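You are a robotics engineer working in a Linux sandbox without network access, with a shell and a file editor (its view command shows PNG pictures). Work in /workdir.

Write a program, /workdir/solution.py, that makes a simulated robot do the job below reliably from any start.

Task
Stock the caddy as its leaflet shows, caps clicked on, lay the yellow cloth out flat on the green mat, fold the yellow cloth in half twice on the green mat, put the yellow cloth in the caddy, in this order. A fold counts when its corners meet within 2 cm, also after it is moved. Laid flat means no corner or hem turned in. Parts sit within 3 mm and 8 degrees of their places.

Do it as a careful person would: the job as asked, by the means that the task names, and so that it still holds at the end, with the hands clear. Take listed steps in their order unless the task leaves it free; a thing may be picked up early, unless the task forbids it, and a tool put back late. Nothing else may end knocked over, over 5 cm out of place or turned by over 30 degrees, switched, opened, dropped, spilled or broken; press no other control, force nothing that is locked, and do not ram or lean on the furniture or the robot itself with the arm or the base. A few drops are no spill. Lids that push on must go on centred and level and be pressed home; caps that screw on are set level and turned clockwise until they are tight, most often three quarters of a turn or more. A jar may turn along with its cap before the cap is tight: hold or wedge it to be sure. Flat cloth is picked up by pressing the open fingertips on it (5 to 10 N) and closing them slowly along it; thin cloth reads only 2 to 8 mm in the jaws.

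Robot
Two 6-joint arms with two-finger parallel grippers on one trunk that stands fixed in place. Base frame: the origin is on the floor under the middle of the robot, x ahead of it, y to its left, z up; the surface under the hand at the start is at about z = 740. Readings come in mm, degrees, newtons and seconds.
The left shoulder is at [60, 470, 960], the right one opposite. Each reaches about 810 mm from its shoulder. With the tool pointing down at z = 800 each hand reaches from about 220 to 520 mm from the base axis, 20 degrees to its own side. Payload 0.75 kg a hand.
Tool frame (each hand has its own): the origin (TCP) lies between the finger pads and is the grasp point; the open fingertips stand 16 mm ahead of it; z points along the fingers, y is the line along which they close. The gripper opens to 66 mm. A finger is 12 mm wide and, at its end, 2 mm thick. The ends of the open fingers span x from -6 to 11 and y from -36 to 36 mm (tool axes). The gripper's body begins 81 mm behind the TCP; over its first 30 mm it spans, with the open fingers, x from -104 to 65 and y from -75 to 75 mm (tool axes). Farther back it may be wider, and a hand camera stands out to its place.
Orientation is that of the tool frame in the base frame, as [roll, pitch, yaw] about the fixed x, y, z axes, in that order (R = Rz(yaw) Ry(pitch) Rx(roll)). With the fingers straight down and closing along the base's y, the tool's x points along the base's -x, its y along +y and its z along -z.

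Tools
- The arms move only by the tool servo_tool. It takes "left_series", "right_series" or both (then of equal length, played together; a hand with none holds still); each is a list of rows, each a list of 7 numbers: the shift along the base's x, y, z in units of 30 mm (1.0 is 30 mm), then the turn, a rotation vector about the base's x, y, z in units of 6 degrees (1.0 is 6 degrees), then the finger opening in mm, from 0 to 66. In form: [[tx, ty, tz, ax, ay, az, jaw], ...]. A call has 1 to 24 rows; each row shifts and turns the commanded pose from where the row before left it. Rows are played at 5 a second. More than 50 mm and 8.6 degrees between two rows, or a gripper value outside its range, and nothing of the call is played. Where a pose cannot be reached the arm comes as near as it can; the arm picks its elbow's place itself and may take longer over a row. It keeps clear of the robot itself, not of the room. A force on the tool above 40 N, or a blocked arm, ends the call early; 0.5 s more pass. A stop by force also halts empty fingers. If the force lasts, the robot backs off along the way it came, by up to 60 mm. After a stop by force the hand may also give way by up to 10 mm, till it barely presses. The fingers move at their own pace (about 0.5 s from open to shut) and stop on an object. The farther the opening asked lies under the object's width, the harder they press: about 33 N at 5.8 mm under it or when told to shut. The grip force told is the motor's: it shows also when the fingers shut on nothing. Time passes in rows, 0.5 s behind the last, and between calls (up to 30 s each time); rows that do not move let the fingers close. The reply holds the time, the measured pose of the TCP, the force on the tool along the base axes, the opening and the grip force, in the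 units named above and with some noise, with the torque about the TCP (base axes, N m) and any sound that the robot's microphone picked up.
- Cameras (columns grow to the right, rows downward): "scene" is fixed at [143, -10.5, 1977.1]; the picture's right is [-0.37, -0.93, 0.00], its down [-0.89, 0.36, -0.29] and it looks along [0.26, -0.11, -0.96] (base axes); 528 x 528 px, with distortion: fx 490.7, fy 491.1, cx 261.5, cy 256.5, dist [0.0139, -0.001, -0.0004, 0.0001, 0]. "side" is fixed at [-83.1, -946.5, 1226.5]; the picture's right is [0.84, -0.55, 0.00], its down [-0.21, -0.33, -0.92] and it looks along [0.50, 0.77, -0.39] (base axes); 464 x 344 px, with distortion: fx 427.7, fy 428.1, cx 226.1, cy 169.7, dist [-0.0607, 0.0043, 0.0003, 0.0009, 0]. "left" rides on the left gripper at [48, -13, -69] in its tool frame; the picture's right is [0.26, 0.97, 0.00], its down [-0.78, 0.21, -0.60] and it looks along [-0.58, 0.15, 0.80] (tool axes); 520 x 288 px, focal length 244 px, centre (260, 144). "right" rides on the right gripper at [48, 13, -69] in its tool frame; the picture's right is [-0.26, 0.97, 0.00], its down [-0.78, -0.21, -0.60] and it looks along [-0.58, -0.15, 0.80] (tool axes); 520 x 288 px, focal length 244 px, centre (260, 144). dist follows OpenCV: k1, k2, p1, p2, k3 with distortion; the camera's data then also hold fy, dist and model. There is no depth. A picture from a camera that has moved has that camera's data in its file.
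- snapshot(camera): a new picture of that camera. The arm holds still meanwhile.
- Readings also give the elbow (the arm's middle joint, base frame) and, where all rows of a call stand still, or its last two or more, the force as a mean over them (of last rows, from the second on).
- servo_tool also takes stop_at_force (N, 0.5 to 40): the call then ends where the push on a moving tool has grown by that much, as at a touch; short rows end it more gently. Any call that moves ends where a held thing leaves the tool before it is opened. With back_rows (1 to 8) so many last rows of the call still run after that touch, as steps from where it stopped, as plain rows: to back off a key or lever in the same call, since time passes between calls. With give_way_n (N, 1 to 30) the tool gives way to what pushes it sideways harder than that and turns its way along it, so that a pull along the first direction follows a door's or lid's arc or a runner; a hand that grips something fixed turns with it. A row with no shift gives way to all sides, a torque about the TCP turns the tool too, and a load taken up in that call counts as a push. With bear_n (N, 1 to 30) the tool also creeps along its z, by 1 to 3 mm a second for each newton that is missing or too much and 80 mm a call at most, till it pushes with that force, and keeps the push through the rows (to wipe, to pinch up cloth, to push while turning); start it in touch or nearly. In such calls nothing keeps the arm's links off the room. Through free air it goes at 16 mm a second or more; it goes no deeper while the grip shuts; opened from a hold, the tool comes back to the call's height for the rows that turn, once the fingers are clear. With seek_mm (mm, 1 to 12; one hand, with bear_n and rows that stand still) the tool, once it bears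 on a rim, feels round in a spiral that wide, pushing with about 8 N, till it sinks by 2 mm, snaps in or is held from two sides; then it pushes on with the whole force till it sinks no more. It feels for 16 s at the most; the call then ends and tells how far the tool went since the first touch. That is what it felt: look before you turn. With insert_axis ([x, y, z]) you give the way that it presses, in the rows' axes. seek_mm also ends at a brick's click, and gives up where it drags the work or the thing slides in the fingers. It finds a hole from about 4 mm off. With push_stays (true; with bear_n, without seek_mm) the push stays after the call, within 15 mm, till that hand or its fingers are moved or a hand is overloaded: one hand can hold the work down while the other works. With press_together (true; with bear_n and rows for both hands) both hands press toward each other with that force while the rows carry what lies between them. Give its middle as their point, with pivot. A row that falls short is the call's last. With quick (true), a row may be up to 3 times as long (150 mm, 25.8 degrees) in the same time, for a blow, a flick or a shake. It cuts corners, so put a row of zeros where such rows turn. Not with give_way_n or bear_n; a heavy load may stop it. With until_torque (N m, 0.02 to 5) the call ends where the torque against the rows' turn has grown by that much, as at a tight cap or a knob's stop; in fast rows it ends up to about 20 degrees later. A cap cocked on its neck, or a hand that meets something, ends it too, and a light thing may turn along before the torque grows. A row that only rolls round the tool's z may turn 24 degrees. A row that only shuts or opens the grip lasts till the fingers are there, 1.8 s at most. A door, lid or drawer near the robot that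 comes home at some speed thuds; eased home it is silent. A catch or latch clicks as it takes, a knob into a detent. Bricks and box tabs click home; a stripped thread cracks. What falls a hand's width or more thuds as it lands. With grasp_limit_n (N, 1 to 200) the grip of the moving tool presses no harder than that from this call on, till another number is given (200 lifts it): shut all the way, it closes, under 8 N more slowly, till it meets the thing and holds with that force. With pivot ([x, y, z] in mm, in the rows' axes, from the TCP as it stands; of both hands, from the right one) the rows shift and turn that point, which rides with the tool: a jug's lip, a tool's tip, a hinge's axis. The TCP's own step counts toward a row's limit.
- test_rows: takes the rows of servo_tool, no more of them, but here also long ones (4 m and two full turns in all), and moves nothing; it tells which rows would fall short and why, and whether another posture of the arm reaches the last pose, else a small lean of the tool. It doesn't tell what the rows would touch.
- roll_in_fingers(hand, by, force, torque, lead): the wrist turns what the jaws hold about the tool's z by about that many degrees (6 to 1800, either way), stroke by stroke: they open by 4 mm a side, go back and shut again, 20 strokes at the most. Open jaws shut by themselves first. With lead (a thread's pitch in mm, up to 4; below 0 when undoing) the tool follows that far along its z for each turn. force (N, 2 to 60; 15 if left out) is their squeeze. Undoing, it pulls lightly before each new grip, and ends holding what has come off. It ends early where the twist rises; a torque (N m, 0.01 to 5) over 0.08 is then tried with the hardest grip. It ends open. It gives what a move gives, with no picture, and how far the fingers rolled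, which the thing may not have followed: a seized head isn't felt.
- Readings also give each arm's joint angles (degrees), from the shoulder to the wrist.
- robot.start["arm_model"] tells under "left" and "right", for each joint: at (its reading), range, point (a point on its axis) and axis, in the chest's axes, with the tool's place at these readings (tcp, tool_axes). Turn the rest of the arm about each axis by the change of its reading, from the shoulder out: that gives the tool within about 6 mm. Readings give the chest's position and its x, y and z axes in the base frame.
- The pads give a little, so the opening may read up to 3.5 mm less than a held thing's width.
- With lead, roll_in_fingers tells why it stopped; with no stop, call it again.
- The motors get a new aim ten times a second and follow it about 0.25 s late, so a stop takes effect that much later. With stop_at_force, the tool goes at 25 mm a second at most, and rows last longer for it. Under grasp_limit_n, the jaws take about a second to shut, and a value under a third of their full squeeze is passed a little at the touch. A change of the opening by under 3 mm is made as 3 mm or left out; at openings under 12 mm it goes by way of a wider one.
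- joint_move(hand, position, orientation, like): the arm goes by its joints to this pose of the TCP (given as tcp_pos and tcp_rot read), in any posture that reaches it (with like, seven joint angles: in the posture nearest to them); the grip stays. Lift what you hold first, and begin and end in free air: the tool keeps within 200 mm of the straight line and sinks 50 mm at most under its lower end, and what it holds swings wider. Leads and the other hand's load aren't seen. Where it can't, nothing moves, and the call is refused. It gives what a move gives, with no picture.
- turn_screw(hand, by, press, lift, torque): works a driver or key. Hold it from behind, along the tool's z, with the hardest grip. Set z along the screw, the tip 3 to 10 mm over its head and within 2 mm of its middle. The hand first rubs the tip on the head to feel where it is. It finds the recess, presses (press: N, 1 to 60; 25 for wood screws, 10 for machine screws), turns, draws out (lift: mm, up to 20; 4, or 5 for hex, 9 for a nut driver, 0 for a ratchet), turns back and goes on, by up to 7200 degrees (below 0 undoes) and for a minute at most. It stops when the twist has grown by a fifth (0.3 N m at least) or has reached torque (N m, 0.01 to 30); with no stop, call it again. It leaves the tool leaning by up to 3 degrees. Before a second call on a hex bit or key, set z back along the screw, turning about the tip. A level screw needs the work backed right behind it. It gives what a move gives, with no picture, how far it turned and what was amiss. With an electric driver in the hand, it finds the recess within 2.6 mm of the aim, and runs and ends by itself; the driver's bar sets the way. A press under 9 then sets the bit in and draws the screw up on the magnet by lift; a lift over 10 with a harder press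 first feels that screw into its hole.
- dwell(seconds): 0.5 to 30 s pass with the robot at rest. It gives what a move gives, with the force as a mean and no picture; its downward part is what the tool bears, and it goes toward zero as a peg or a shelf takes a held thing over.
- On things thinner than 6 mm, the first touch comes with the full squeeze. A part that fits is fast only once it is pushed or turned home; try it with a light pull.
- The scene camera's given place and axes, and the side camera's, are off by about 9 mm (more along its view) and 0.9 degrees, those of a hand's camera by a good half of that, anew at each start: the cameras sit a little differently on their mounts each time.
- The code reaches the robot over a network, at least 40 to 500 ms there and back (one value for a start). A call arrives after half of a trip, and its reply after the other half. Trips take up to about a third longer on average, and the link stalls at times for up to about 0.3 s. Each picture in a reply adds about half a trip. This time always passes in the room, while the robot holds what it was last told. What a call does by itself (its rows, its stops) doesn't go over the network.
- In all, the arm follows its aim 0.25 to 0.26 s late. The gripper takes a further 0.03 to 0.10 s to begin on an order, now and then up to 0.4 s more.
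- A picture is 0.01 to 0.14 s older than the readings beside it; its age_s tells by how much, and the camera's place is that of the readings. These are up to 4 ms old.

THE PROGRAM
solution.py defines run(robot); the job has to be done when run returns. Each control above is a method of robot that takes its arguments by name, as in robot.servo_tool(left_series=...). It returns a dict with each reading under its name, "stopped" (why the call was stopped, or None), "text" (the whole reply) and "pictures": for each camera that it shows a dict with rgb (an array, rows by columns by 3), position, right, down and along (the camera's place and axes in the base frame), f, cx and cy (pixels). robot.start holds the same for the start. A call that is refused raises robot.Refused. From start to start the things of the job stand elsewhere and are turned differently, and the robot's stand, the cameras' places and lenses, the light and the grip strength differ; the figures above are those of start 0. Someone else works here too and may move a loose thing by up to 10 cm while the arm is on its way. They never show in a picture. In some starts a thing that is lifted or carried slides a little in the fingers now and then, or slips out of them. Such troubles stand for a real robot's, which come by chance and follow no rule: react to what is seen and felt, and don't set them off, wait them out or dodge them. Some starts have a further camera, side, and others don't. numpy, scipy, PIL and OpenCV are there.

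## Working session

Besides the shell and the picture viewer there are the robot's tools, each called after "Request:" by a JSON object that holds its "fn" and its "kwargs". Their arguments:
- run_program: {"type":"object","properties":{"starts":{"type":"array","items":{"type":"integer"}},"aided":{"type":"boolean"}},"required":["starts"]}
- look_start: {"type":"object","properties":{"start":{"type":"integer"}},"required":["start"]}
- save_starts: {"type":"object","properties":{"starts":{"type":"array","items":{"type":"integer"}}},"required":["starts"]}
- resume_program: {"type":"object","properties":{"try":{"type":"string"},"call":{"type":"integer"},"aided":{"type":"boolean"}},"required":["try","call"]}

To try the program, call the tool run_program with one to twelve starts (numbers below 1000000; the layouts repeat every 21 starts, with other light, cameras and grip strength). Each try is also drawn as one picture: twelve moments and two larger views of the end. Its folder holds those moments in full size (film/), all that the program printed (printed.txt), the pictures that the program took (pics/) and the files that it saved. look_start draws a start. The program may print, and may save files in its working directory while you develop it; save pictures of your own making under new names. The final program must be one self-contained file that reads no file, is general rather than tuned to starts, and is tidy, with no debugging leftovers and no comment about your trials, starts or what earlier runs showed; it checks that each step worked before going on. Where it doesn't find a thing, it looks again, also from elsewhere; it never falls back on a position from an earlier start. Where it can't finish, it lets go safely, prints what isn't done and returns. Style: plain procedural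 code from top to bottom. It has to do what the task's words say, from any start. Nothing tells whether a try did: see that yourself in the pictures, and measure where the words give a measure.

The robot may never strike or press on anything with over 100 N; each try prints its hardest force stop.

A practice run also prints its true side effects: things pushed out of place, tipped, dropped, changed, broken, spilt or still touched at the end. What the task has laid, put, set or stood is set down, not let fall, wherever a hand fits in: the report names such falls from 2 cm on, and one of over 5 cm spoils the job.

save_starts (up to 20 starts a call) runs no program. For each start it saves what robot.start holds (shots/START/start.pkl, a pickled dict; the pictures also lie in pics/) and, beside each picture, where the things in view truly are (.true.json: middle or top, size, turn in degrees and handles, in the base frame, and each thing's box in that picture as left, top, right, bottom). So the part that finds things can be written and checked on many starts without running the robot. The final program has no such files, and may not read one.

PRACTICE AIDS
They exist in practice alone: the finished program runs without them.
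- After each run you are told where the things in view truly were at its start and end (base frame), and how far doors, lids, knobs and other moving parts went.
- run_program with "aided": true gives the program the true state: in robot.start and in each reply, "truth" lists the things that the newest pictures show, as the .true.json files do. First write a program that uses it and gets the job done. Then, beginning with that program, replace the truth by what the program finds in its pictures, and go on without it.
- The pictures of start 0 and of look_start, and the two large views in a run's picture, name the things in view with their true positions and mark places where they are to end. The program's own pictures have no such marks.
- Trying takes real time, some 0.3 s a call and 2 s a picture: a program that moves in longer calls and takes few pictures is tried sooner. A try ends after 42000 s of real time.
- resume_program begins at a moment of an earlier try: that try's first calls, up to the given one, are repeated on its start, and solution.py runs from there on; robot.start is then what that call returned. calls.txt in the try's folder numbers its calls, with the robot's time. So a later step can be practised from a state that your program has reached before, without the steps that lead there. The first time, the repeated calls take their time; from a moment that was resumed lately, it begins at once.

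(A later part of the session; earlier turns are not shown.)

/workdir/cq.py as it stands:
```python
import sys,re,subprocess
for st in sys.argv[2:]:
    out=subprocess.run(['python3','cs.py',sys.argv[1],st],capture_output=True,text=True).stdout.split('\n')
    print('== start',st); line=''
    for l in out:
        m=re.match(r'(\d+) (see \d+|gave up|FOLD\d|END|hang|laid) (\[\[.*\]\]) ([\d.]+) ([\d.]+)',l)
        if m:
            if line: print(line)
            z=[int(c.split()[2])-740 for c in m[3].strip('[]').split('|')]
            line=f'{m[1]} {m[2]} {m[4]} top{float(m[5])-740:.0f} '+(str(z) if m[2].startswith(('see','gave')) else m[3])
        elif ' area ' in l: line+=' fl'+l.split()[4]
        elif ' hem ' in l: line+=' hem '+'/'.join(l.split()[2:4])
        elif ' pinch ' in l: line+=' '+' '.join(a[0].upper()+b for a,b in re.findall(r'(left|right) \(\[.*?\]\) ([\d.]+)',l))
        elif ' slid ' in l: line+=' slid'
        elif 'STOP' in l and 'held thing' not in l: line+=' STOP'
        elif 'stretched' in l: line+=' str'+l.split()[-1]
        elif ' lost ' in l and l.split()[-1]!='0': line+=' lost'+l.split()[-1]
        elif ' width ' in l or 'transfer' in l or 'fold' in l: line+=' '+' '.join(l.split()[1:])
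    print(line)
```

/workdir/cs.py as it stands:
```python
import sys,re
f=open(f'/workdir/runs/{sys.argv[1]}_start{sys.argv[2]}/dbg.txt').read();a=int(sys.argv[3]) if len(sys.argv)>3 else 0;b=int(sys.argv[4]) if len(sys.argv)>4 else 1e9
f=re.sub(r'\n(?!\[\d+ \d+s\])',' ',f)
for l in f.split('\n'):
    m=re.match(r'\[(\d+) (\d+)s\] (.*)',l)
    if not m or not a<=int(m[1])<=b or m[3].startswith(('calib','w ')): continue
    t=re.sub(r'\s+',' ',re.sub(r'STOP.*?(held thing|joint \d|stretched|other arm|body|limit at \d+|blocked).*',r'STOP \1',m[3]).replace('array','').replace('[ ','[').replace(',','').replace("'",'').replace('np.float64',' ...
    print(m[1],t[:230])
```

Request:
{"fn": "run_program", "kwargs": {"starts": [1,2,3,5,6,7,9,10,11,13,14,19], "aided": true}}

```text
start 1: the program ran to its end; ended at 483 s after 224 calls; force stops 0; side effects: none; picture: runs/022_start1/film.png
truly, at the start (base frame, mm): blue spray bottle middle [412.0, -444.0, 793.0], turned 9.0 degrees; swab tube middle [510.0, -413.0, 781.0], turned 136.0 degrees; yellow dusting brush middle [323.0, -205.0, 785.0], turned -73.0 degrees; red air puffer middle [404.0, 41.0, 796.0], turned -85.0 degrees; orange spray cap middle [329.0, -28.0, 752.0], turned -75.0 degrees; green swab lid middle [328.0, -149.0, 748.0], turned 165.0 degrees; yellow cloth middle [509.0, -32.0, 756.0], its own corners [[458.0, 3.0, 741.0], [438.0, -77.0, 749.0], [621.0, -75.0, 741.0], [522.0, 33.0, 741.0]], 27% lying open; green mat top [574.0, 16.0, 740.0], turned -90.0 degrees; caddy top [471.0, -260.0, 744.0], turned -90.0 degrees; white cleaning caddy middle [500.0, -260.0, 754.0], turned -90.0 degrees
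truly, at the end (base frame, mm): 
[25 47s] 1.0 0 a 1
[219 475s] the cloth could not be laid out flat

start 2: the program ran to its end; ended at 422 s after 224 calls; force stops 0; side effects: none; picture: runs/022_start2/film.png
truly, at the start (base frame, mm): blue spray bottle middle [427.0, 68.0, 793.0], turned 163.0 degrees; swab tube middle [472.0, -370.0, 781.0], turned -32.0 degrees; yellow dusting brush middle [280.0, -174.0, 785.0], turned -78.0 degrees; red air puffer middle [368.0, -4.0, 796.0], turned 71.0 degrees; orange spray cap middle [292.0, -382.0, 752.0], turned -180.0 degrees; green swab lid middle [316.0, -304.0, 748.0], turned 39.0 degrees; yellow cloth middle [538.0, 10.0, 758.0], its own corners [[502.0, 43.0, 741.0], [480.0, -34.0, 747.0], [645.0, -58.0, 741.0], [556.0, 65.0, 741.0]], 24% lying open; green mat top [574.0, 65.0, 740.0], turned -90.0 degrees; caddy top [471.0, -210.0, 744.0], turned -90.0 degrees; white cleaning caddy middle [500.0, -210.0, 754.0], turned -90.0 degrees
truly, at the end (base frame, mm): blue spray bottle middle [515.0, -422.0, 757.0], turned 96.0 degrees; swab tube middle [472.0, -370.0, 781.0], turned -32.0 degrees; yellow dusting brush middle [280.0, -174.0, 785.0], turned -78.0 degrees; red air puffer middle [567.0, -490.0, 763.0], turned -162.0 degrees; orange spray cap middle [292.0, -382.0, 752.0], turned -180.0 degrees; green swab lid middle [316.0, -304.0, 748.0], turned 39.0 degrees; yellow cloth middle [315.0, 125.0, 747.0], its own corners [[253.0, -53.0, 704.0], [424.0, 101.0, 764.0], [332.0, 286.0, 750.0], [440.0, 123.0, 750.0]], 41% lying open; green mat top [574.0, 65.0, 740.0], turned -90.0 degrees; caddy top [471.0, -210.0, 744.0], turned -90.0 degrees
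[18 32s] 0.0 0 b 1
[219 415s] the cloth could not be laid out flat

start 3: the program ran to its end; ended at 252 s after 147 calls; force stops 0; side effects: none; picture: runs/022_start3/film.png
truly, at the start (base frame, mm): blue spray bottle middle [374.0, -201.0, 793.0], turned 73.0 degrees; swab tube middle [353.0, -400.0, 781.0], turned -75.0 degrees; yellow dusting brush middle [367.0, -288.0, 785.0], turned -96.0 degrees; red air puffer middle [504.0, -71.0, 796.0], turned 70.0 degrees; orange spray cap middle [372.0, 80.0, 752.0], turned 139.0 degrees; green swab lid middle [482.0, -410.0, 748.0], turned -130.0 degrees; yellow cloth middle [565.0, 8.0, 758.0], its own corners [[520.0, 42.0, 741.0], [475.0, -22.0, 754.0], [668.0, -53.0, 741.0], [560.0, 66.0, 755.0]], 27% lying open; green mat top [624.0, 15.0, 740.0], turned -90.0 degrees; caddy top [521.0, -260.0, 744.0], turned -90.0 degrees; white cleaning caddy middle [550.0, -260.0, 754.0], turned -90.0 degrees
truly, at the end (base frame, mm): blue spray bottle middle [374.0, -201.0, 793.0], turned 73.0 degrees; swab tube middle [353.0, -400.0, 781.0], turned -75.0 degrees; yellow dusting brush middle [367.0, -288.0, 785.0], turned -96.0 degrees; red air puffer middle [435.0, -584.0, 762.0], turned -14.0 degrees; orange spray cap middle [371.0, -481.0, 751.0], turned -151.0 degrees; green swab lid middle [482.0, -410.0, 748.0], turned -130.0 degrees; yellow cloth middle [520.0, -278.0, 755.0], its own corners [[605.0, -271.0, 746.0], [562.0, -195.0, 745.0], [601.0, -190.0, 745.0], [599.0, -294.0, 745.0]], 28% lying open; green mat top [624.0, 15.0, 740.0], turned -90.0 degrees; caddy top [521.0, -260.0, 744.0], turned -90.0 degrees; white cleaning caddy middle [550.0, -260.0, 754.0], turned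 -90.0 degrees; brass thumb nut middle [407.0, -570.0, 751.0], turned -87.0 degrees; burnt processor middle [312.0, -583.0, 755.0], turned -90.0 degrees; pink chip rest middle [312.0, -583.0, 746.0], turned -90.0 degrees; finned aluminium block middle [498.0, -598.0, 757.0], turned -87.0 degrees; white data lead middle [442.0, 722.0, 743.0]; brass thumb nut middle [407.0, -626.0, 750.0], turned -90.0 degrees
[18 34s] 1.0 1 c -1
[74 132s] flat

start 5: the program ran to its end; ended at 420 s after 217 calls; force stops 0; side effects: none; picture: runs/022_start5/film.png
truly, at the start (base frame, mm): blue spray bottle middle [294.0, 38.0, 793.0], turned -24.0 degrees; swab tube middle [456.0, -414.0, 781.0], turned 94.0 degrees; yellow dusting brush middle [314.0, -206.0, 785.0], turned -88.0 degrees; red air puffer middle [491.0, -79.0, 796.0], turned 46.0 degrees; orange spray cap middle [314.0, -79.0, 752.0], turned -86.0 degrees; green swab lid middle [362.0, -398.0, 748.0], turned -97.0 degrees; yellow cloth middle [481.0, 24.0, 758.0], its own corners [[432.0, 59.0, 741.0], [399.0, -10.0, 747.0], [594.0, -38.0, 741.0], [481.0, 83.0, 748.0]], 28% lying open; green mat top [574.0, 15.0, 740.0], turned -90.0 degrees; caddy top [471.0, -260.0, 744.0], turned -90.0 degrees; white cleaning caddy middle [500.0, -260.0, 754.0], turned -90.0 degrees
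truly, at the end (base frame, mm): blue spray bottle middle [396.0, -523.0, 757.0], turned 155.0 degrees; swab tube middle [456.0, -414.0, 781.0], turned 94.0 degrees; yellow dusting brush middle [262.0, -209.0, 747.0], turned -89.0 degrees; red air puffer middle [421.0, -556.0, 763.0], turned -53.0 degrees; orange spray cap middle [475.0, -498.0, 750.0], turned -179.0 degrees; green swab lid middle [362.0, -398.0, 748.0], turned -97.0 degrees; yellow cloth middle [382.0, 20.0, 747.0], its own corners [[260.0, 162.0, 746.0], [448.0, 120.0, 741.0], [539.0, -106.0, 746.0], [284.0, -121.0, 741.0]], 71% lying open; green mat top [574.0, 15.0, 740.0], turned -90.0 degrees; caddy top [471.0, -260.0, 744.0], turned -90.0 degrees; white cleaning caddy middle [500.0, -260.0, 754.0], turned -90.0 degrees
[26 48s] 0.0 1 a 1
[212 413s] the cloth could not be laid out flat

start 6: the program ran to its end; ended at 236 s after 152 calls; force stops 0; side effects: none; picture: runs/022_start6/film.png
truly, at the start (base frame, mm): blue spray bottle middle [288.0, -202.0, 793.0], turned -95.0 degrees; swab tube middle [374.0, -412.0, 781.0], turned -82.0 degrees; yellow dusting brush middle [292.0, -328.0, 785.0], turned -67.0 degrees; red air puffer middle [394.0, -41.0, 796.0], turned -152.0 degrees; orange spray cap middle [329.0, -424.0, 752.0], turned -143.0 degrees; green swab lid middle [361.0, -104.0, 748.0], turned 57.0 degrees; yellow cloth middle [506.0, 65.0, 756.0], its own corners [[463.0, 108.0, 741.0], [424.0, 38.0, 754.0], [586.0, -8.0, 741.0], [534.0, 128.0, 742.0]], 29% lying open; green mat top [574.0, 15.0, 740.0], turned -90.0 degrees; caddy top [471.0, -260.0, 744.0], turned -90.0 degrees; white cleaning caddy middle [500.0, -260.0, 754.0], turned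 -90.0 degrees; caddy leaflet middle [764.0, -210.0, 873.0], turned -95.0 degrees
truly, at the end (base frame, mm): blue spray bottle middle [288.0, -202.0, 793.0], turned -95.0 degrees; swab tube middle [374.0, -412.0, 781.0], turned -82.0 degrees; yellow dusting brush middle [292.0, -328.0, 785.0], turned -67.0 degrees; red air puffer middle [486.0, -543.0, 763.0], turned 168.0 degrees; orange spray cap middle [329.0, -424.0, 752.0], turned -143.0 degrees; green swab lid middle [416.0, -446.0, 748.0], turned 160.0 degrees; yellow cloth middle [454.0, -245.0, 756.0], its own corners [[501.0, -352.0, 745.0], [499.0, -202.0, 745.0], [502.0, -164.0, 757.0], [506.0, -353.0, 746.0]], 30% lying open; green mat top [574.0, 15.0, 740.0], turned -90.0 degrees; caddy top [471.0, -260.0, 744.0], turned -90.0 degrees; white cleaning caddy middle [500.0, -260.0, 754.0], turned -90.0 degrees; brass thumb nut middle [357.0, -570.0, 750.0], turned -90.0 degrees; burnt processor middle [262.0, -583.0, 755.0], turned -90.0 degrees; pink chip rest middle [262.0, -583.0, 746.0], turned -90.0 degrees; finned aluminium block middle [447.0, -599.0, 757.0], turned -87.0 degrees; white data lead middle [392.0, 722.0, 743.0]; brass thumb nut middle [357.0, -626.0, 750.0], turned -90.0 degrees
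[18 30s] 1.0 0 b 1
[79 130s] flat

start 7: the program ran to its end; ended at 304 s after 188 calls; force stops 0; side effects: none; picture: runs/022_start7/film.png
truly, at the start (base frame, mm): blue spray bottle middle [301.0, -373.0, 793.0], turned -42.0 degrees; swab tube middle [459.0, -466.0, 781.0], turned 52.0 degrees; yellow dusting brush middle [287.0, -252.0, 785.0], turned -85.0 degrees; red air puffer middle [358.0, 7.0, 796.0], turned 175.0 degrees; orange spray cap middle [387.0, -417.0, 752.0], turned 33.0 degrees; green swab lid middle [330.0, -227.0, 748.0], turned -19.0 degrees; yellow cloth middle [488.0, 7.0, 757.0], its own corners [[452.0, 72.0, 741.0], [431.0, -51.0, 750.0], [536.0, -79.0, 741.0], [547.0, 57.0, 741.0]], 30% lying open; green mat top [574.0, 15.0, 740.0], turned -90.0 degrees; caddy top [471.0, -260.0, 744.0], turned -90.0 degrees; white cleaning caddy middle [500.0, -260.0, 754.0], turned -90.0 degrees
truly, at the end (base frame, mm): blue spray bottle middle [301.0, -373.0, 793.0], turned -42.0 degrees; swab tube middle [459.0, -466.0, 781.0], turned 51.0 degrees; yellow dusting brush middle [287.0, -252.0, 785.0], turned -85.0 degrees; red air puffer middle [429.0, -551.0, 762.0], turned -75.0 degrees; orange spray cap middle [387.0, -417.0, 752.0], turned 33.0 degrees; green swab lid middle [330.0, -227.0, 748.0], turned -19.0 degrees; yellow cloth middle [473.0, -273.0, 758.0], its own corners [[541.0, -326.0, 745.0], [546.0, -265.0, 746.0], [527.0, -179.0, 745.0], [523.0, -182.0, 747.0]], 26% lying open; green mat top [574.0, 15.0, 740.0], turned -90.0 degrees; caddy top [471.0, -260.0, 744.0], turned -90.0 degrees; white cleaning caddy middle [500.0, -260.0, 754.0], turned -90.0 degrees; brass thumb nut middle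 [357.0, -570.0, 750.0], turned -90.0 degrees; burnt processor middle [262.0, -583.0, 755.0], turned -90.0 degrees; pink chip rest middle [262.0, -583.0, 746.0], turned -90.0 degrees; white data lead middle [392.0, 722.0, 743.0]; finned aluminium block middle [447.0, -598.0, 757.0], turned -86.0 degrees; brass thumb nut middle [357.0, -626.0, 750.0], turned -90.0 degrees
[11 18s] 0.0 0 c -1
[115 196s] flat

start 9: the program ran to its end; ended at 371 s after 198 calls; force stops 0; side effects: none; picture: runs/022_start9/film.png
truly, at the start (base frame, mm): blue spray bottle middle [396.0, 22.0, 793.0], turned 56.0 degrees; swab tube middle [385.0, -441.0, 781.0], turned -100.0 degrees; yellow dusting brush middle [298.0, -294.0, 785.0], turned -74.0 degrees; red air puffer middle [264.0, 6.0, 796.0], turned 122.0 degrees; orange spray cap middle [295.0, -78.0, 752.0], turned 175.0 degrees; green swab lid middle [300.0, -350.0, 748.0], turned 98.0 degrees; yellow cloth middle [485.0, -70.0, 756.0], its own corners [[438.0, -37.0, 741.0], [412.0, -108.0, 745.0], [594.0, -115.0, 741.0], [481.0, 3.0, 743.0]], 28% lying open; green mat top [574.0, 15.0, 740.0], turned -90.0 degrees; caddy top [471.0, -260.0, 744.0], turned -90.0 degrees; white cleaning caddy middle [500.0, -260.0, 754.0], turned -90.0 degrees
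truly, at the end (base frame, mm): blue spray bottle middle [377.0, -499.0, 757.0], turned 139.0 degrees; swab tube middle [385.0, -441.0, 781.0], turned -99.0 degrees; yellow dusting brush middle [298.0, -294.0, 785.0], turned -74.0 degrees; red air puffer middle [473.0, -539.0, 768.0], turned 27.0 degrees; orange spray cap middle [460.0, -374.0, 751.0], turned -174.0 degrees; green swab lid middle [300.0, -350.0, 748.0], turned 98.0 degrees; yellow cloth middle [497.0, 33.0, 745.0], its own corners [[613.0, 183.0, 741.0], [355.0, 177.0, 742.0], [355.0, -118.0, 744.0], [611.0, -96.0, 749.0]], 86% lying open; green mat top [574.0, 15.0, 740.0], turned -90.0 degrees; caddy top [471.0, -260.0, 744.0], turned -90.0 degrees; white cleaning caddy middle [500.0, -260.0, 754.0], turned -90.0 degrees; caddy leaflet middle [762.0, -226.0, 873.0], turned -92.0 degrees
[25 44s] 1.0 1 a 1
[193 365s] the cloth could not be laid out flat

start 10: the program ran to its end; ended at 452 s after 232 calls; force stops 0; side effects: none; picture: runs/022_start10/film.png
truly, at the start (base frame, mm): blue spray bottle middle [306.0, -173.0, 793.0], turned -172.0 degrees; swab tube middle [393.0, -449.0, 781.0], turned -26.0 degrees; yellow dusting brush middle [291.0, -296.0, 785.0], turned -95.0 degrees; red air puffer middle [392.0, -38.0, 796.0], turned 162.0 degrees; orange spray cap middle [290.0, 63.0, 752.0], turned 79.0 degrees; green swab lid middle [281.0, -230.0, 748.0], turned 47.0 degrees; yellow cloth middle [424.0, 20.0, 758.0], its own corners [[393.0, 67.0, 741.0], [338.0, 8.0, 763.0], [504.0, -44.0, 741.0], [445.0, 79.0, 744.0]], 26% lying open; green mat top [574.0, 15.0, 740.0], turned -90.0 degrees; caddy top [471.0, -260.0, 744.0], turned -90.0 degrees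; white cleaning caddy middle [500.0, -260.0, 754.0], turned -90.0 degrees
truly, at the end (base frame, mm): 
[25 45s] 0.0 1 b 1
[227 445s] the cloth could not be laid out flat

start 11: the program ran to its end; ended at 398 s after 216 calls; force stops 0; side effects: none; picture: runs/022_start11/film.png
truly, at the start (base frame, mm): blue spray bottle middle [450.0, 74.0, 793.0], turned 150.0 degrees; swab tube middle [314.0, -292.0, 781.0], turned -127.0 degrees; yellow dusting brush middle [338.0, -154.0, 785.0], turned -86.0 degrees; red air puffer middle [304.0, -84.0, 796.0], turned 10.0 degrees; orange spray cap middle [395.0, -321.0, 752.0], turned 42.0 degrees; green swab lid middle [393.0, -373.0, 748.0], turned -87.0 degrees; yellow cloth middle [474.0, 16.0, 760.0], its own corners [[421.0, 87.0, 741.0], [416.0, -20.0, 741.0], [573.0, -9.0, 741.0], [467.0, 85.0, 751.0]], 26% lying open; green mat top [574.0, 115.0, 740.0], turned -90.0 degrees; caddy top [471.0, -160.0, 744.0], turned -90.0 degrees; white cleaning caddy middle [500.0, -160.0, 754.0], turned -90.0 degrees
truly, at the end (base frame, mm): blue spray bottle middle [522.0, -403.0, 757.0], turned 77.0 degrees; swab tube middle [314.0, -292.0, 781.0], turned -127.0 degrees; yellow dusting brush middle [338.0, -154.0, 785.0], turned -86.0 degrees; red air puffer middle [404.0, -330.0, 762.0], turned -90.0 degrees; orange spray cap middle [336.0, -281.0, 751.0], turned 9.0 degrees; green swab lid middle [393.0, -373.0, 748.0], turned -87.0 degrees; yellow cloth middle [313.0, 121.0, 747.0], its own corners [[291.0, -44.0, 741.0], [402.0, 136.0, 747.0], [329.0, 264.0, 744.0], [435.0, 153.0, 741.0]], 38% lying open; green mat top [574.0, 115.0, 740.0], turned -90.0 degrees; caddy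 top [471.0, -160.0, 744.0], turned -90.0 degrees
[18 30s] 1.0 0 c -1
[211 391s] the cloth could not be laid out flat

start 13: the program ran to its end; ended at 264 s after 160 calls; force stops 0; side effects: none; picture: runs/022_start13/film.png
truly, at the start (base frame, mm): blue spray bottle middle [504.0, 33.0, 793.0], turned 24.0 degrees; swab tube middle [326.0, -223.0, 781.0], turned 152.0 degrees; yellow dusting brush middle [424.0, -403.0, 785.0], turned -61.0 degrees; red air puffer middle [382.0, -82.0, 796.0], turned 68.0 degrees; orange spray cap middle [317.0, -281.0, 752.0], turned 93.0 degrees; green swab lid middle [374.0, -415.0, 748.0], turned -58.0 degrees; yellow cloth middle [426.0, 8.0, 758.0], its own corners [[401.0, 60.0, 741.0], [340.0, 4.0, 748.0], [508.0, -81.0, 741.0], [476.0, 65.0, 763.0]], 27% lying open; green mat top [574.0, 15.0, 740.0], turned -90.0 degrees; caddy top [471.0, -260.0, 744.0], turned -90.0 degrees; white cleaning caddy middle [500.0, -260.0, 754.0], turned -90.0 degrees; caddy leaflet middle [753.0, -246.0, 873.0], turned -90.0 degrees; brass thumb nut middle [357.0, -570.0, 750.0], turned -90.0 degrees
truly, at the end (base frame, mm): blue spray bottle middle [517.0, -506.0, 757.0], turned 79.0 degrees; swab tube middle [326.0, -223.0, 781.0], turned 152.0 degrees; yellow dusting brush middle [424.0, -403.0, 785.0], turned -61.0 degrees; red air puffer middle [460.0, -420.0, 762.0], turned 4.0 degrees; orange spray cap middle [317.0, -281.0, 752.0], turned 93.0 degrees; green swab lid middle [374.0, -415.0, 748.0], turned -58.0 degrees; yellow cloth middle [471.0, -255.0, 760.0], its own corners [[554.0, -273.0, 746.0], [546.0, -175.0, 748.0], [538.0, -178.0, 748.0], [545.0, -269.0, 760.0]], 25% lying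 open; green mat top [574.0, 15.0, 740.0], turned -90.0 degrees; caddy top [471.0, -260.0, 744.0], turned -90.0 degrees; white cleaning caddy middle [500.0, -260.0, 754.0], turned -90.0 degrees; brass thumb nut middle [357.0, -570.0, 750.0], turned -90.0 degrees; burnt processor middle [262.0, -583.0, 755.0], turned -90.0 degrees; pink chip rest middle [262.0, -583.0, 746.0], turned -90.0 degrees; white data lead middle [392.0, 722.0, 743.0]; finned aluminium block middle [447.0, -598.0, 757.0], turned -86.0 degrees; brass thumb nut middle [357.0, -626.0, 750.0], turned -90.0 degrees
[18 30s] 0.0 0 a -1
[97 164s] flat

start 14: the program ran to its end; ended at 460 s after 251 calls; force stops 1, the hardest at 40 N; side effects: none; picture: runs/022_start14/film.png
truly, at the start (base frame, mm): blue spray bottle middle [425.0, 45.0, 793.0], turned 40.0 degrees; swab tube middle [318.0, -75.0, 781.0], turned 54.0 degrees; yellow dusting brush middle [323.0, -283.0, 785.0], turned -76.0 degrees; red air puffer middle [293.0, 7.0, 796.0], turned -171.0 degrees; orange spray cap middle [468.0, -402.0, 752.0], turned -161.0 degrees; green swab lid middle [326.0, -382.0, 748.0], turned -177.0 degrees; yellow cloth middle [555.0, -43.0, 755.0], its own corners [[517.0, -2.0, 741.0], [476.0, -64.0, 754.0], [645.0, -127.0, 741.0], [594.0, 7.0, 743.0]], 26% lying open; green mat top [574.0, 15.0, 740.0], turned -90.0 degrees; caddy top [471.0, -260.0, 744.0], turned -90.0 degrees; white cleaning caddy middle [500.0, -260.0, 754.0], turned -90.0 degrees; caddy leaflet middle [766.0, -248.0, 873.0], turned -91.0 degrees
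truly, at the end (base frame, mm): blue spray bottle middle [510.0, -529.0, 757.0], turned -135.0 degrees; swab tube middle [515.0, -430.0, 752.0], turned -32.0 degrees; yellow dusting brush middle [272.0, -296.0, 747.0], turned -76.0 degrees; red air puffer middle [362.0, -440.0, 763.0], turned -146.0 degrees; orange spray cap middle [469.0, -371.0, 752.0], turned -158.0 degrees; green swab lid middle [326.0, -382.0, 748.0], turned -177.0 degrees; yellow cloth middle [362.0, 9.0, 755.0], its own corners [[393.0, -2.0, 745.0], [348.0, 82.0, 741.0], [447.0, 80.0, 741.0], [474.0, -5.0, 744.0]], 29% lying open; green mat top [574.0, 15.0, 740.0], turned -90.0 degrees; caddy top [471.0, -260.0, 744.0], turned -90.0 degrees; white cleaning caddy middle [500.0, -260.0, 754.0], turned -90.0 degrees; brass thumb nut middle [357.0, -570.0, 750.0], turned -90.0 degrees; burnt processor middle [262.0, -583.0, 755.0], turned -90.0 degrees; pink chip rest middle [262.0, -583.0, 746.0], turned -90.0 degrees; finned aluminium block middle [447.0, -598.0, 757.0], turned -86.0 degrees; brass thumb nut middle [357.0, -626.0, 750.0], turned -90.0 degrees; blue network lead middle [467.0, 723.0, 743.0]
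[25 48s] 1.0 1 b -1
[181 341s] flat

start 19: the program ran to its end; ended at 501 s after 274 calls; force stops 3, the hardest at 43 N; side effects: none; picture: runs/022_start19/film.png
truly, at the start (base frame, mm): blue spray bottle middle [319.0, -260.0, 793.0], turned -83.0 degrees; swab tube middle [308.0, -487.0, 781.0], turned 82.0 degrees; yellow dusting brush middle [403.0, -448.0, 785.0], turned -121.0 degrees; red air puffer middle [345.0, -132.0, 796.0], turned -47.0 degrees; orange spray cap middle [369.0, -31.0, 752.0], turned 73.0 degrees; green swab lid middle [285.0, -395.0, 748.0], turned 175.0 degrees; yellow cloth middle [522.0, -70.0, 758.0], its own corners [[470.0, -35.0, 741.0], [451.0, -103.0, 776.0], [628.0, -155.0, 741.0], [537.0, -12.0, 767.0]], 23% lying open; green mat top [574.0, -35.0, 740.0], turned -90.0 degrees; caddy top [471.0, -310.0, 744.0], turned -90.0 degrees; white cleaning caddy middle [500.0, -310.0, 754.0], turned -90.0 degrees
truly, at the end (base frame, mm): 
[18 32s] 0.0 1 c -1
[196 376s] the cloth could not be laid out flat
[201 383s] flat
```

```bash
cd /workdir && sed -i "s/line+=' '+' '.join(a\[0\].upper()+b for a,b in re.findall(r'(left|right) \\\\(\\\\\[.\*?\\\\\]\\\\) (\[\\\\d.\]+)',l))/&/" cq.py && python3 cq.py 022 1 2 3 5 6 7 9 10 11 13 14 19 | sed 's/False/-/; s/ hem / h/; s/see //'
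```

```text
== start 1
30 0 0.27 top56 [1, 9, 1, 1] fl21.6 h0/- L5.9
49 1 0.27 top56 [1, 9, 1, 1] fl49.2 h133/- L9.8 R2.4 str253
74 2 0.27 top56 [1, 9, 1, 1] fl106.1 h122/- lost2 L4.5 R2.4 str229
98 3 0.27 top56 [1, 9, 1, 1] fl44.9 h140/- lost4 L15.0 R11.2 str215 fold: dropped [2.8 0.0]
127 4 0.27 top56 [1, 9, 1, 1] fl23.2 h300/- L12.9
146 5 0.27 top56 [1, 9, 1, 1] fl42.7 h97/- L10.8 R2.8 str257
169 6 0.27 top56 [1, 9, 1, 1] fl61.1 h122/- L2.4 R3.1 str206
191 7 0.27 top56 [1, 9, 1, 1] fl18.5 slid
203 8 0.27 top56 [1, 9, 1, 1] fl53.9 h72/- L2.4 R2.4 str237
224 gave up 0.27 top56 [1, 9, 1, 1] fl23.2
== start 2
23 0 0.24 top58 [1, 7, 1, 1] fl13.5 h0/- L2.8
42 1 0.28 top51 [1, 8, 1, 1] fl17.6 h300/- lost22 L1.6
61 2 0.33 top48 [22, 25, 18, 48] fl21.3 h38/- L8.4 R4.0 str355 STOP
89 3 0.36 top36 [2, 1, 28, 1] fl119.2 h149/- L4.7 R2.5 str196
110 4 0.74 top31 [1, 1, 1, 31] fl19.1 h99/- L2.2 R3.1 str363
136 5 0.43 top34 [3, 6, 11, 1] fl204.6 h96/- L2.5 R4.3 str185
157 6 0.42 top29 [7, 2, 3, 1] fl112.3 h123/- L2.2 R3.1 str349
181 7 0.41 top36 [7, 9, 1, 9] fl79.6 h100/- L2.8 R2.8 str167
202 8 0.45 top36 [2, 26, 12, 1] fl51.9 h110/- L4.0 R3.4 str279
224 gave up 0.41 top42 [-36, 24, 10, 10] fl28.1
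== start 3
23 0 0.27 top56 [1, 14, 1, 15] fl22.1 h0/- L11.9
40 1 0.4 top37 [10, 5, 3, 1] fl70.1 h54/- L3.1 R2.6 str250
62 2 0.87 top29 [6, 6, 2, 1] fl13.5 slid
74 3 0.99 top13 [3, 1, 2, 1] fl7.1 L2.6 R2.6 fold1 True
95 FOLD1 0.51 top16 [[500 -131 741|496 155 744|510 167 741|506 -128 742]] fl5.5 L3.7 R2.4 fold2 -1 True
118 FOLD2 0.3 top36 [[524 22 742|486 85 754|513 91 746|530 8 741]] fl12.0 transfer c R3.6
136 hang 0.1 top183 [[594 -188 829|581 -151 772|595 -131 769|566 -235 810]]
139 laid 0.27 top56 [[605 -264 745|565 -188 745|599 -183 745|598 -287 745]]
147 END 0.28 top51 [[605 -264 746|561 -188 745|600 -183 745|599 -287 745]]
== start 5
31 0 0.28 top61 [1, 7, 1, 8] fl15.6 h0/- L3.4
48 1 0.31 top38 [1, 1, 1, 1] fl49.2 h85/- L2.2 R2.2 str319
73 2 0.43 top32 [1, 1, 8, 6] fl94.4 h144/- L7.3 R2.8 str337
97 3 0.46 top39 [17, 1, 4, 8] fl133.6 h73/- L2.8 R3.1 str224
118 4 0.51 top22 [1, 1, 2, 12] fl19.9 h129/- L4.2 R2.0 str306
139 5 0.52 top29 [1, 1, 11, 9] fl138.7 h140/- L3.1 R1.7 str318
162 6 0.4 top44 [5, 1, 9, 10] fl47.8 h81/- L1.7 R2.8 str198
184 7 0.91 top24 [11, 1, 2, 1] fl16.2 slid
196 8 0.99 top14 [11, 1, 5, -1] fl12.3 h79/- L3.4 R2.2 str256
217 gave up 0.71 top32 [6, 1, 6, 1] fl56.0
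== start 6
23 0 0.29 top53 [1, 14, 1, 2] fl21.0 h0/- L4.0
42 1 0.52 top50 [2, 9, 2, 1] fl51.2 h45/- L9.5 R2.5 str217
67 2 0.92 top43 [4, 3, 43, 1] fl24.3 slid
79 3 0.98 top10 [3, 3, 10, 5] fl5.2 L2.5 R2.5 fold1 True
100 FOLD1 0.51 top12 [[447 -130 741|451 161 741|452 167 742|450 -128 744]] fl5.7 L5.0 R2.2 fold2 1 True
123 FOLD2 0.29 top32 [[456 -53 741|465 16 744|475 20 741|445 -39 743]] fl12.8 transfer b R2.5
141 hang 0.16 top186 [[575 -303 779|513 -186 745|509 -155 772|585 -309 784]]
144 laid 0.28 top55 [[502 -345 745|496 -195 745|499 -157 758|507 -346 746]]
152 END 0.3 top41 [[502 -345 745|497 -195 745|499 -157 757|507 -346 746]]
== start 7
16 0 0.3 top57 [1, 10, 1, 1] fl32.1 h0/- L4.0
35 1 0.49 top44 [1, 42, 16, 1] fl58.1 h95/- L7.0 R2.2 str238
57 2 0.6 top41 [4, 2, 2, 1] fl25.3 h280/- L3.7 R2.2 str214
81 3 0.59 top28 [1, -4, 1, 1] fl25.4 h97/- L2.2 R7.3 str268
103 4 0.86 top29 [1, 12, 4, 1] fl10.2 slid
115 5 0.98 top14 [1, 7, 5, 1] fl7.0 L2.6 R2.4 fold1 True
136 FOLD1 0.51 top17 [[456 -126 741|453 -112 741|430 180 741|456 167 741]] fl10.2 L3.5 R2.0 fold2 -1 True
159 FOLD2 0.32 top33 [[487 -23 746|484 -25 746|418 106 741|441 87 741]] fl28.4 transfer c R4.4
177 hang 0.11 top205 [[560 -201 864|556 -183 856|535 -172 745|531 -142 764]]
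180 laid 0.23 top68 [[542 -328 745|546 -274 748|529 -184 745|525 -192 747]]
188 END 0.26 top45 [[542 -331 745|547 -270 746|529 -184 745|525 -187 747]]
== start 9
30 0 0.28 top58 [1, 5, 1, 3] fl48.5 h0/- L0.0
45 1 0.28 top49 [1, 3, 1, 4] fl47.9 h300/- L8.8
64 2 0.38 top47 [1, 1, 11, 1] fl60.3 h75/- L2.8 R2.4 str182
87 3 0.71 top31 [1, 1, 1, 1] fl52.5 h120/- L3.1 R2.8 str342
111 4 0.5 top30 [4, 1, 1, 11] fl82.4 h93/- L9.4 R2.4 str216
132 5 0.86 top28 [3, 1, 3, 11] fl24.5 slid
144 6 0.98 top14 [6, 1, 3, 12] fl43.1 h179/- L2.4 R2.4 str251
165 7 0.86 top30 [6, 1, 1, 13] fl24.6 slid
177 8 0.95 top15 [12, 2, 3, 14] fl45.4 h43/- L6.6 R2.4 str260
198 gave up 0.86 top33 [1, 2, 4, 9] fl16.6
== start 10
30 0 0.26 top64 [1, 23, 1, 4] fl22.3 h0/- L2.5
47 1 0.26 top64 [1, 23, 1, 4] fl96.2 h121/- lost4 L3.8 R2.7 str280
70 2 0.26 top64 [1, 23, 1, 4] fl33.9 h100/- L3.4 R3.6 str142
91 3 0.26 top64 [1, 23, 1, 4] fl30.6 h101/- L3.1 R2.3 str345
116 4 0.26 top64 [1, 23, 1, 4] fl68.9 h125/- L3.6 R3.6 str325
141 5 0.26 top64 [1, 23, 1, 4] fl82.0 h194/- L2.7 R3.6 str288
163 6 0.26 top64 [1, 23, 1, 4] fl104.1 h175/- L2.5 R2.9 str324
187 7 0.26 top64 [1, 23, 1, 4] fl108.0 h146/- L2.7 R3.6 str331
210 8 0.26 top64 [1, 23, 1, 4] fl103.5 h94/- L4.4 R4.2 str206
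232 gave up 0.26 top64 [1, 23, 1, 4] fl116.2
== start 11
23 0 0.26 top61 [1, 1, 1, 8] fl45.6 h0/- L12.5
42 1 0.36 top51 [1, 4, 1, 2] fl91.6 h300/- L11.3 fold: dropped [0.0 65.5]
61 2 0.36 top50 [1, 1, 1, 2] fl47.2 h300/- L2.4
80 3 0.46 top35 [1, 8, 21, 14] fl128.4 h85/- L10.8 R2.4 str322
104 4 0.37 top37 [1, 9, 10, -10] fl78.0 h144/- L10.6 R2.9 str315
126 5 0.35 top41 [1, 8, 24, 1] fl53.5 h236/- L8.2 R2.2 str292
150 6 0.39 top30 [6, 2, 1, 1] fl45.3 h165/- L2.9 R12.0 str311
172 7 0.41 top31 [8, 15, 11, 1] fl109.6 h249/- L2.4 R3.6 str177
193 8 0.42 top32 [4, 5, 1, 1] fl62.2 h116/- L2.9 R6.7 str343
216 gave up 0.38 top38 [1, 7, 4, 1] fl74.2
== start 13
23 0 0.3 top54 [1, 8, 1, 1] fl55.0 h0/- L3.1
42 1 0.47 top34 [18, 31, 5, 1] fl49.4 h93/- L3.1 R3.5 str247
64 2 0.59 top46 [4, 46, 1, 1] fl13.4 h91/- L2.4 R4.9 str269
85 3 0.89 top28 [1, 1, 1, 1] fl6.7 slid
97 4 0.98 top8 [1, 1, 1, 1] fl4.9 L2.4 R2.4 fold1 True
118 FOLD1 0.51 top14 [[445 -124 741|450 169 741|438 180 742|448 -116 742]] fl10.2 L3.8 R0.0 fold2 -1 -
135 FOLD2 0.46 top19 [[443 -118 741|462 153 741|457 160 742|443 -115 743]] fl11.0 transfer a R5.6
149 hang 0.15 top182 [[556 -268 751|554 -180 758|555 -175 763|580 -272 767]]
152 laid 0.25 top53 [[550 -272 746|542 -180 747|533 -182 748|541 -269 757]]
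160 END 0.25 top50 [[549 -275 746|542 -177 748|534 -180 748|540 -271 760]]
== start 14
30 0 0.26 top49 [1, 14, 1, 3] fl52.1 h0/- L2.6
47 1 0.36 top67 [1, 32, 1, 1] fl19.7 h60/- L10.7 R3.2 str252
69 2 0.44 top63 [9, 12, 1, 11] fl67.9 h292/- STOP STOP STOP
82 3 0.44 top62 [9, 12, 1, 10] fl44.0 h300/- L2.3
101 4 0.41 top31 [1, 1, 2, 6] fl60.0 h90/- L7.0 R11.9 str260
124 5 0.49 top32 [1, 1, 1, 1] fl52.8 h114/- L2.9 R2.9 str239
145 6 0.62 top42 [1, 3, 1, 1] fl35.8 h39/- L2.6 R2.6 str270
169 7 0.87 top29 [1, 5, 1, 1] fl9.8 slid
181 8 1.0 top7 [1, 7, 1, 1] fl5.4 L2.6 R2.6 fold1 True
202 FOLD1 0.5 top12 [[449 -128 742|447 164 741|451 166 742|451 -126 743]] fl4.5 L2.9 R2.3 fold2 -1 True
225 FOLD2 0.29 top40 [[389 -1 745|343 83 741|442 81 741|470 -3 744]] fl48.1 transfer b STOP R0.0
240 hang 0.29 top40 [[389 -1 745|343 83 741|442 81 741|470 -3 744]]
243 laid 0.29 top40 [[389 -1 745|343 83 741|442 81 741|470 -3 744]]
251 END 0.29 top40 [[389 -1 745|343 83 741|442 81 741|470 -3 744]]
== start 19
23 0 0.23 top66 [1, 36, 1, 27] fl32.7 h0/- L2.9
40 1 0.23 top66 [1, 36, 1, 27] fl41.6 h92/- L6.1 R1.9 str328
66 2 0.23 top66 [1, 36, 1, 27] fl143.7 h194/- L3.8 R6.1 str289
88 3 0.23 top66 [1, 36, 1, 27] fl87.1 h156/- L2.7 R3.8 str292
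110 4 0.23 top66 [1, 36, 1, 27] fl78.4 h152/- STOP
125 5 0.23 top66 [1, 36, 1, 27] fl98.1 h196/- STOP
138 6 0.23 top66 [1, 36, 1, 27] fl97.3 h247/- L4.0 R0.0
155 7 0.23 top66 [1, 36, 1, 27] fl110.5 h260/- L3.0 R2.4 str262
177 8 0.23 top66 [1, 36, 1, 27] fl121.7 h162/- L2.4 R2.2 str238
201 gave up 0.23 top66 [1, 36, 1, 27] fl12.9 L2.7 R2.2 fold1 True
222 FOLD1 0.23 top66 [[469 -36 741|450 -104 776|627 -156 741|536 -13 767]] fl10.0 L2.2 R1.9 fold2 -1 True
245 FOLD2 0.23 top66 [[469 -36 741|450 -104 776|627 -156 741|536 -13 767]] fl14.5 transfer c STOP R0.0
263 hang 0.23 top66 [[469 -36 741|450 -104 776|627 -156 741|536 -13 767]]
266 laid 0.23 top66 [[469 -36 741|450 -104 776|627 -156 741|536 -13 767]]
274 END 0.23 top66 [[469 -36 741|450 -104 776|627 -156 741|536 -13 767]]
```

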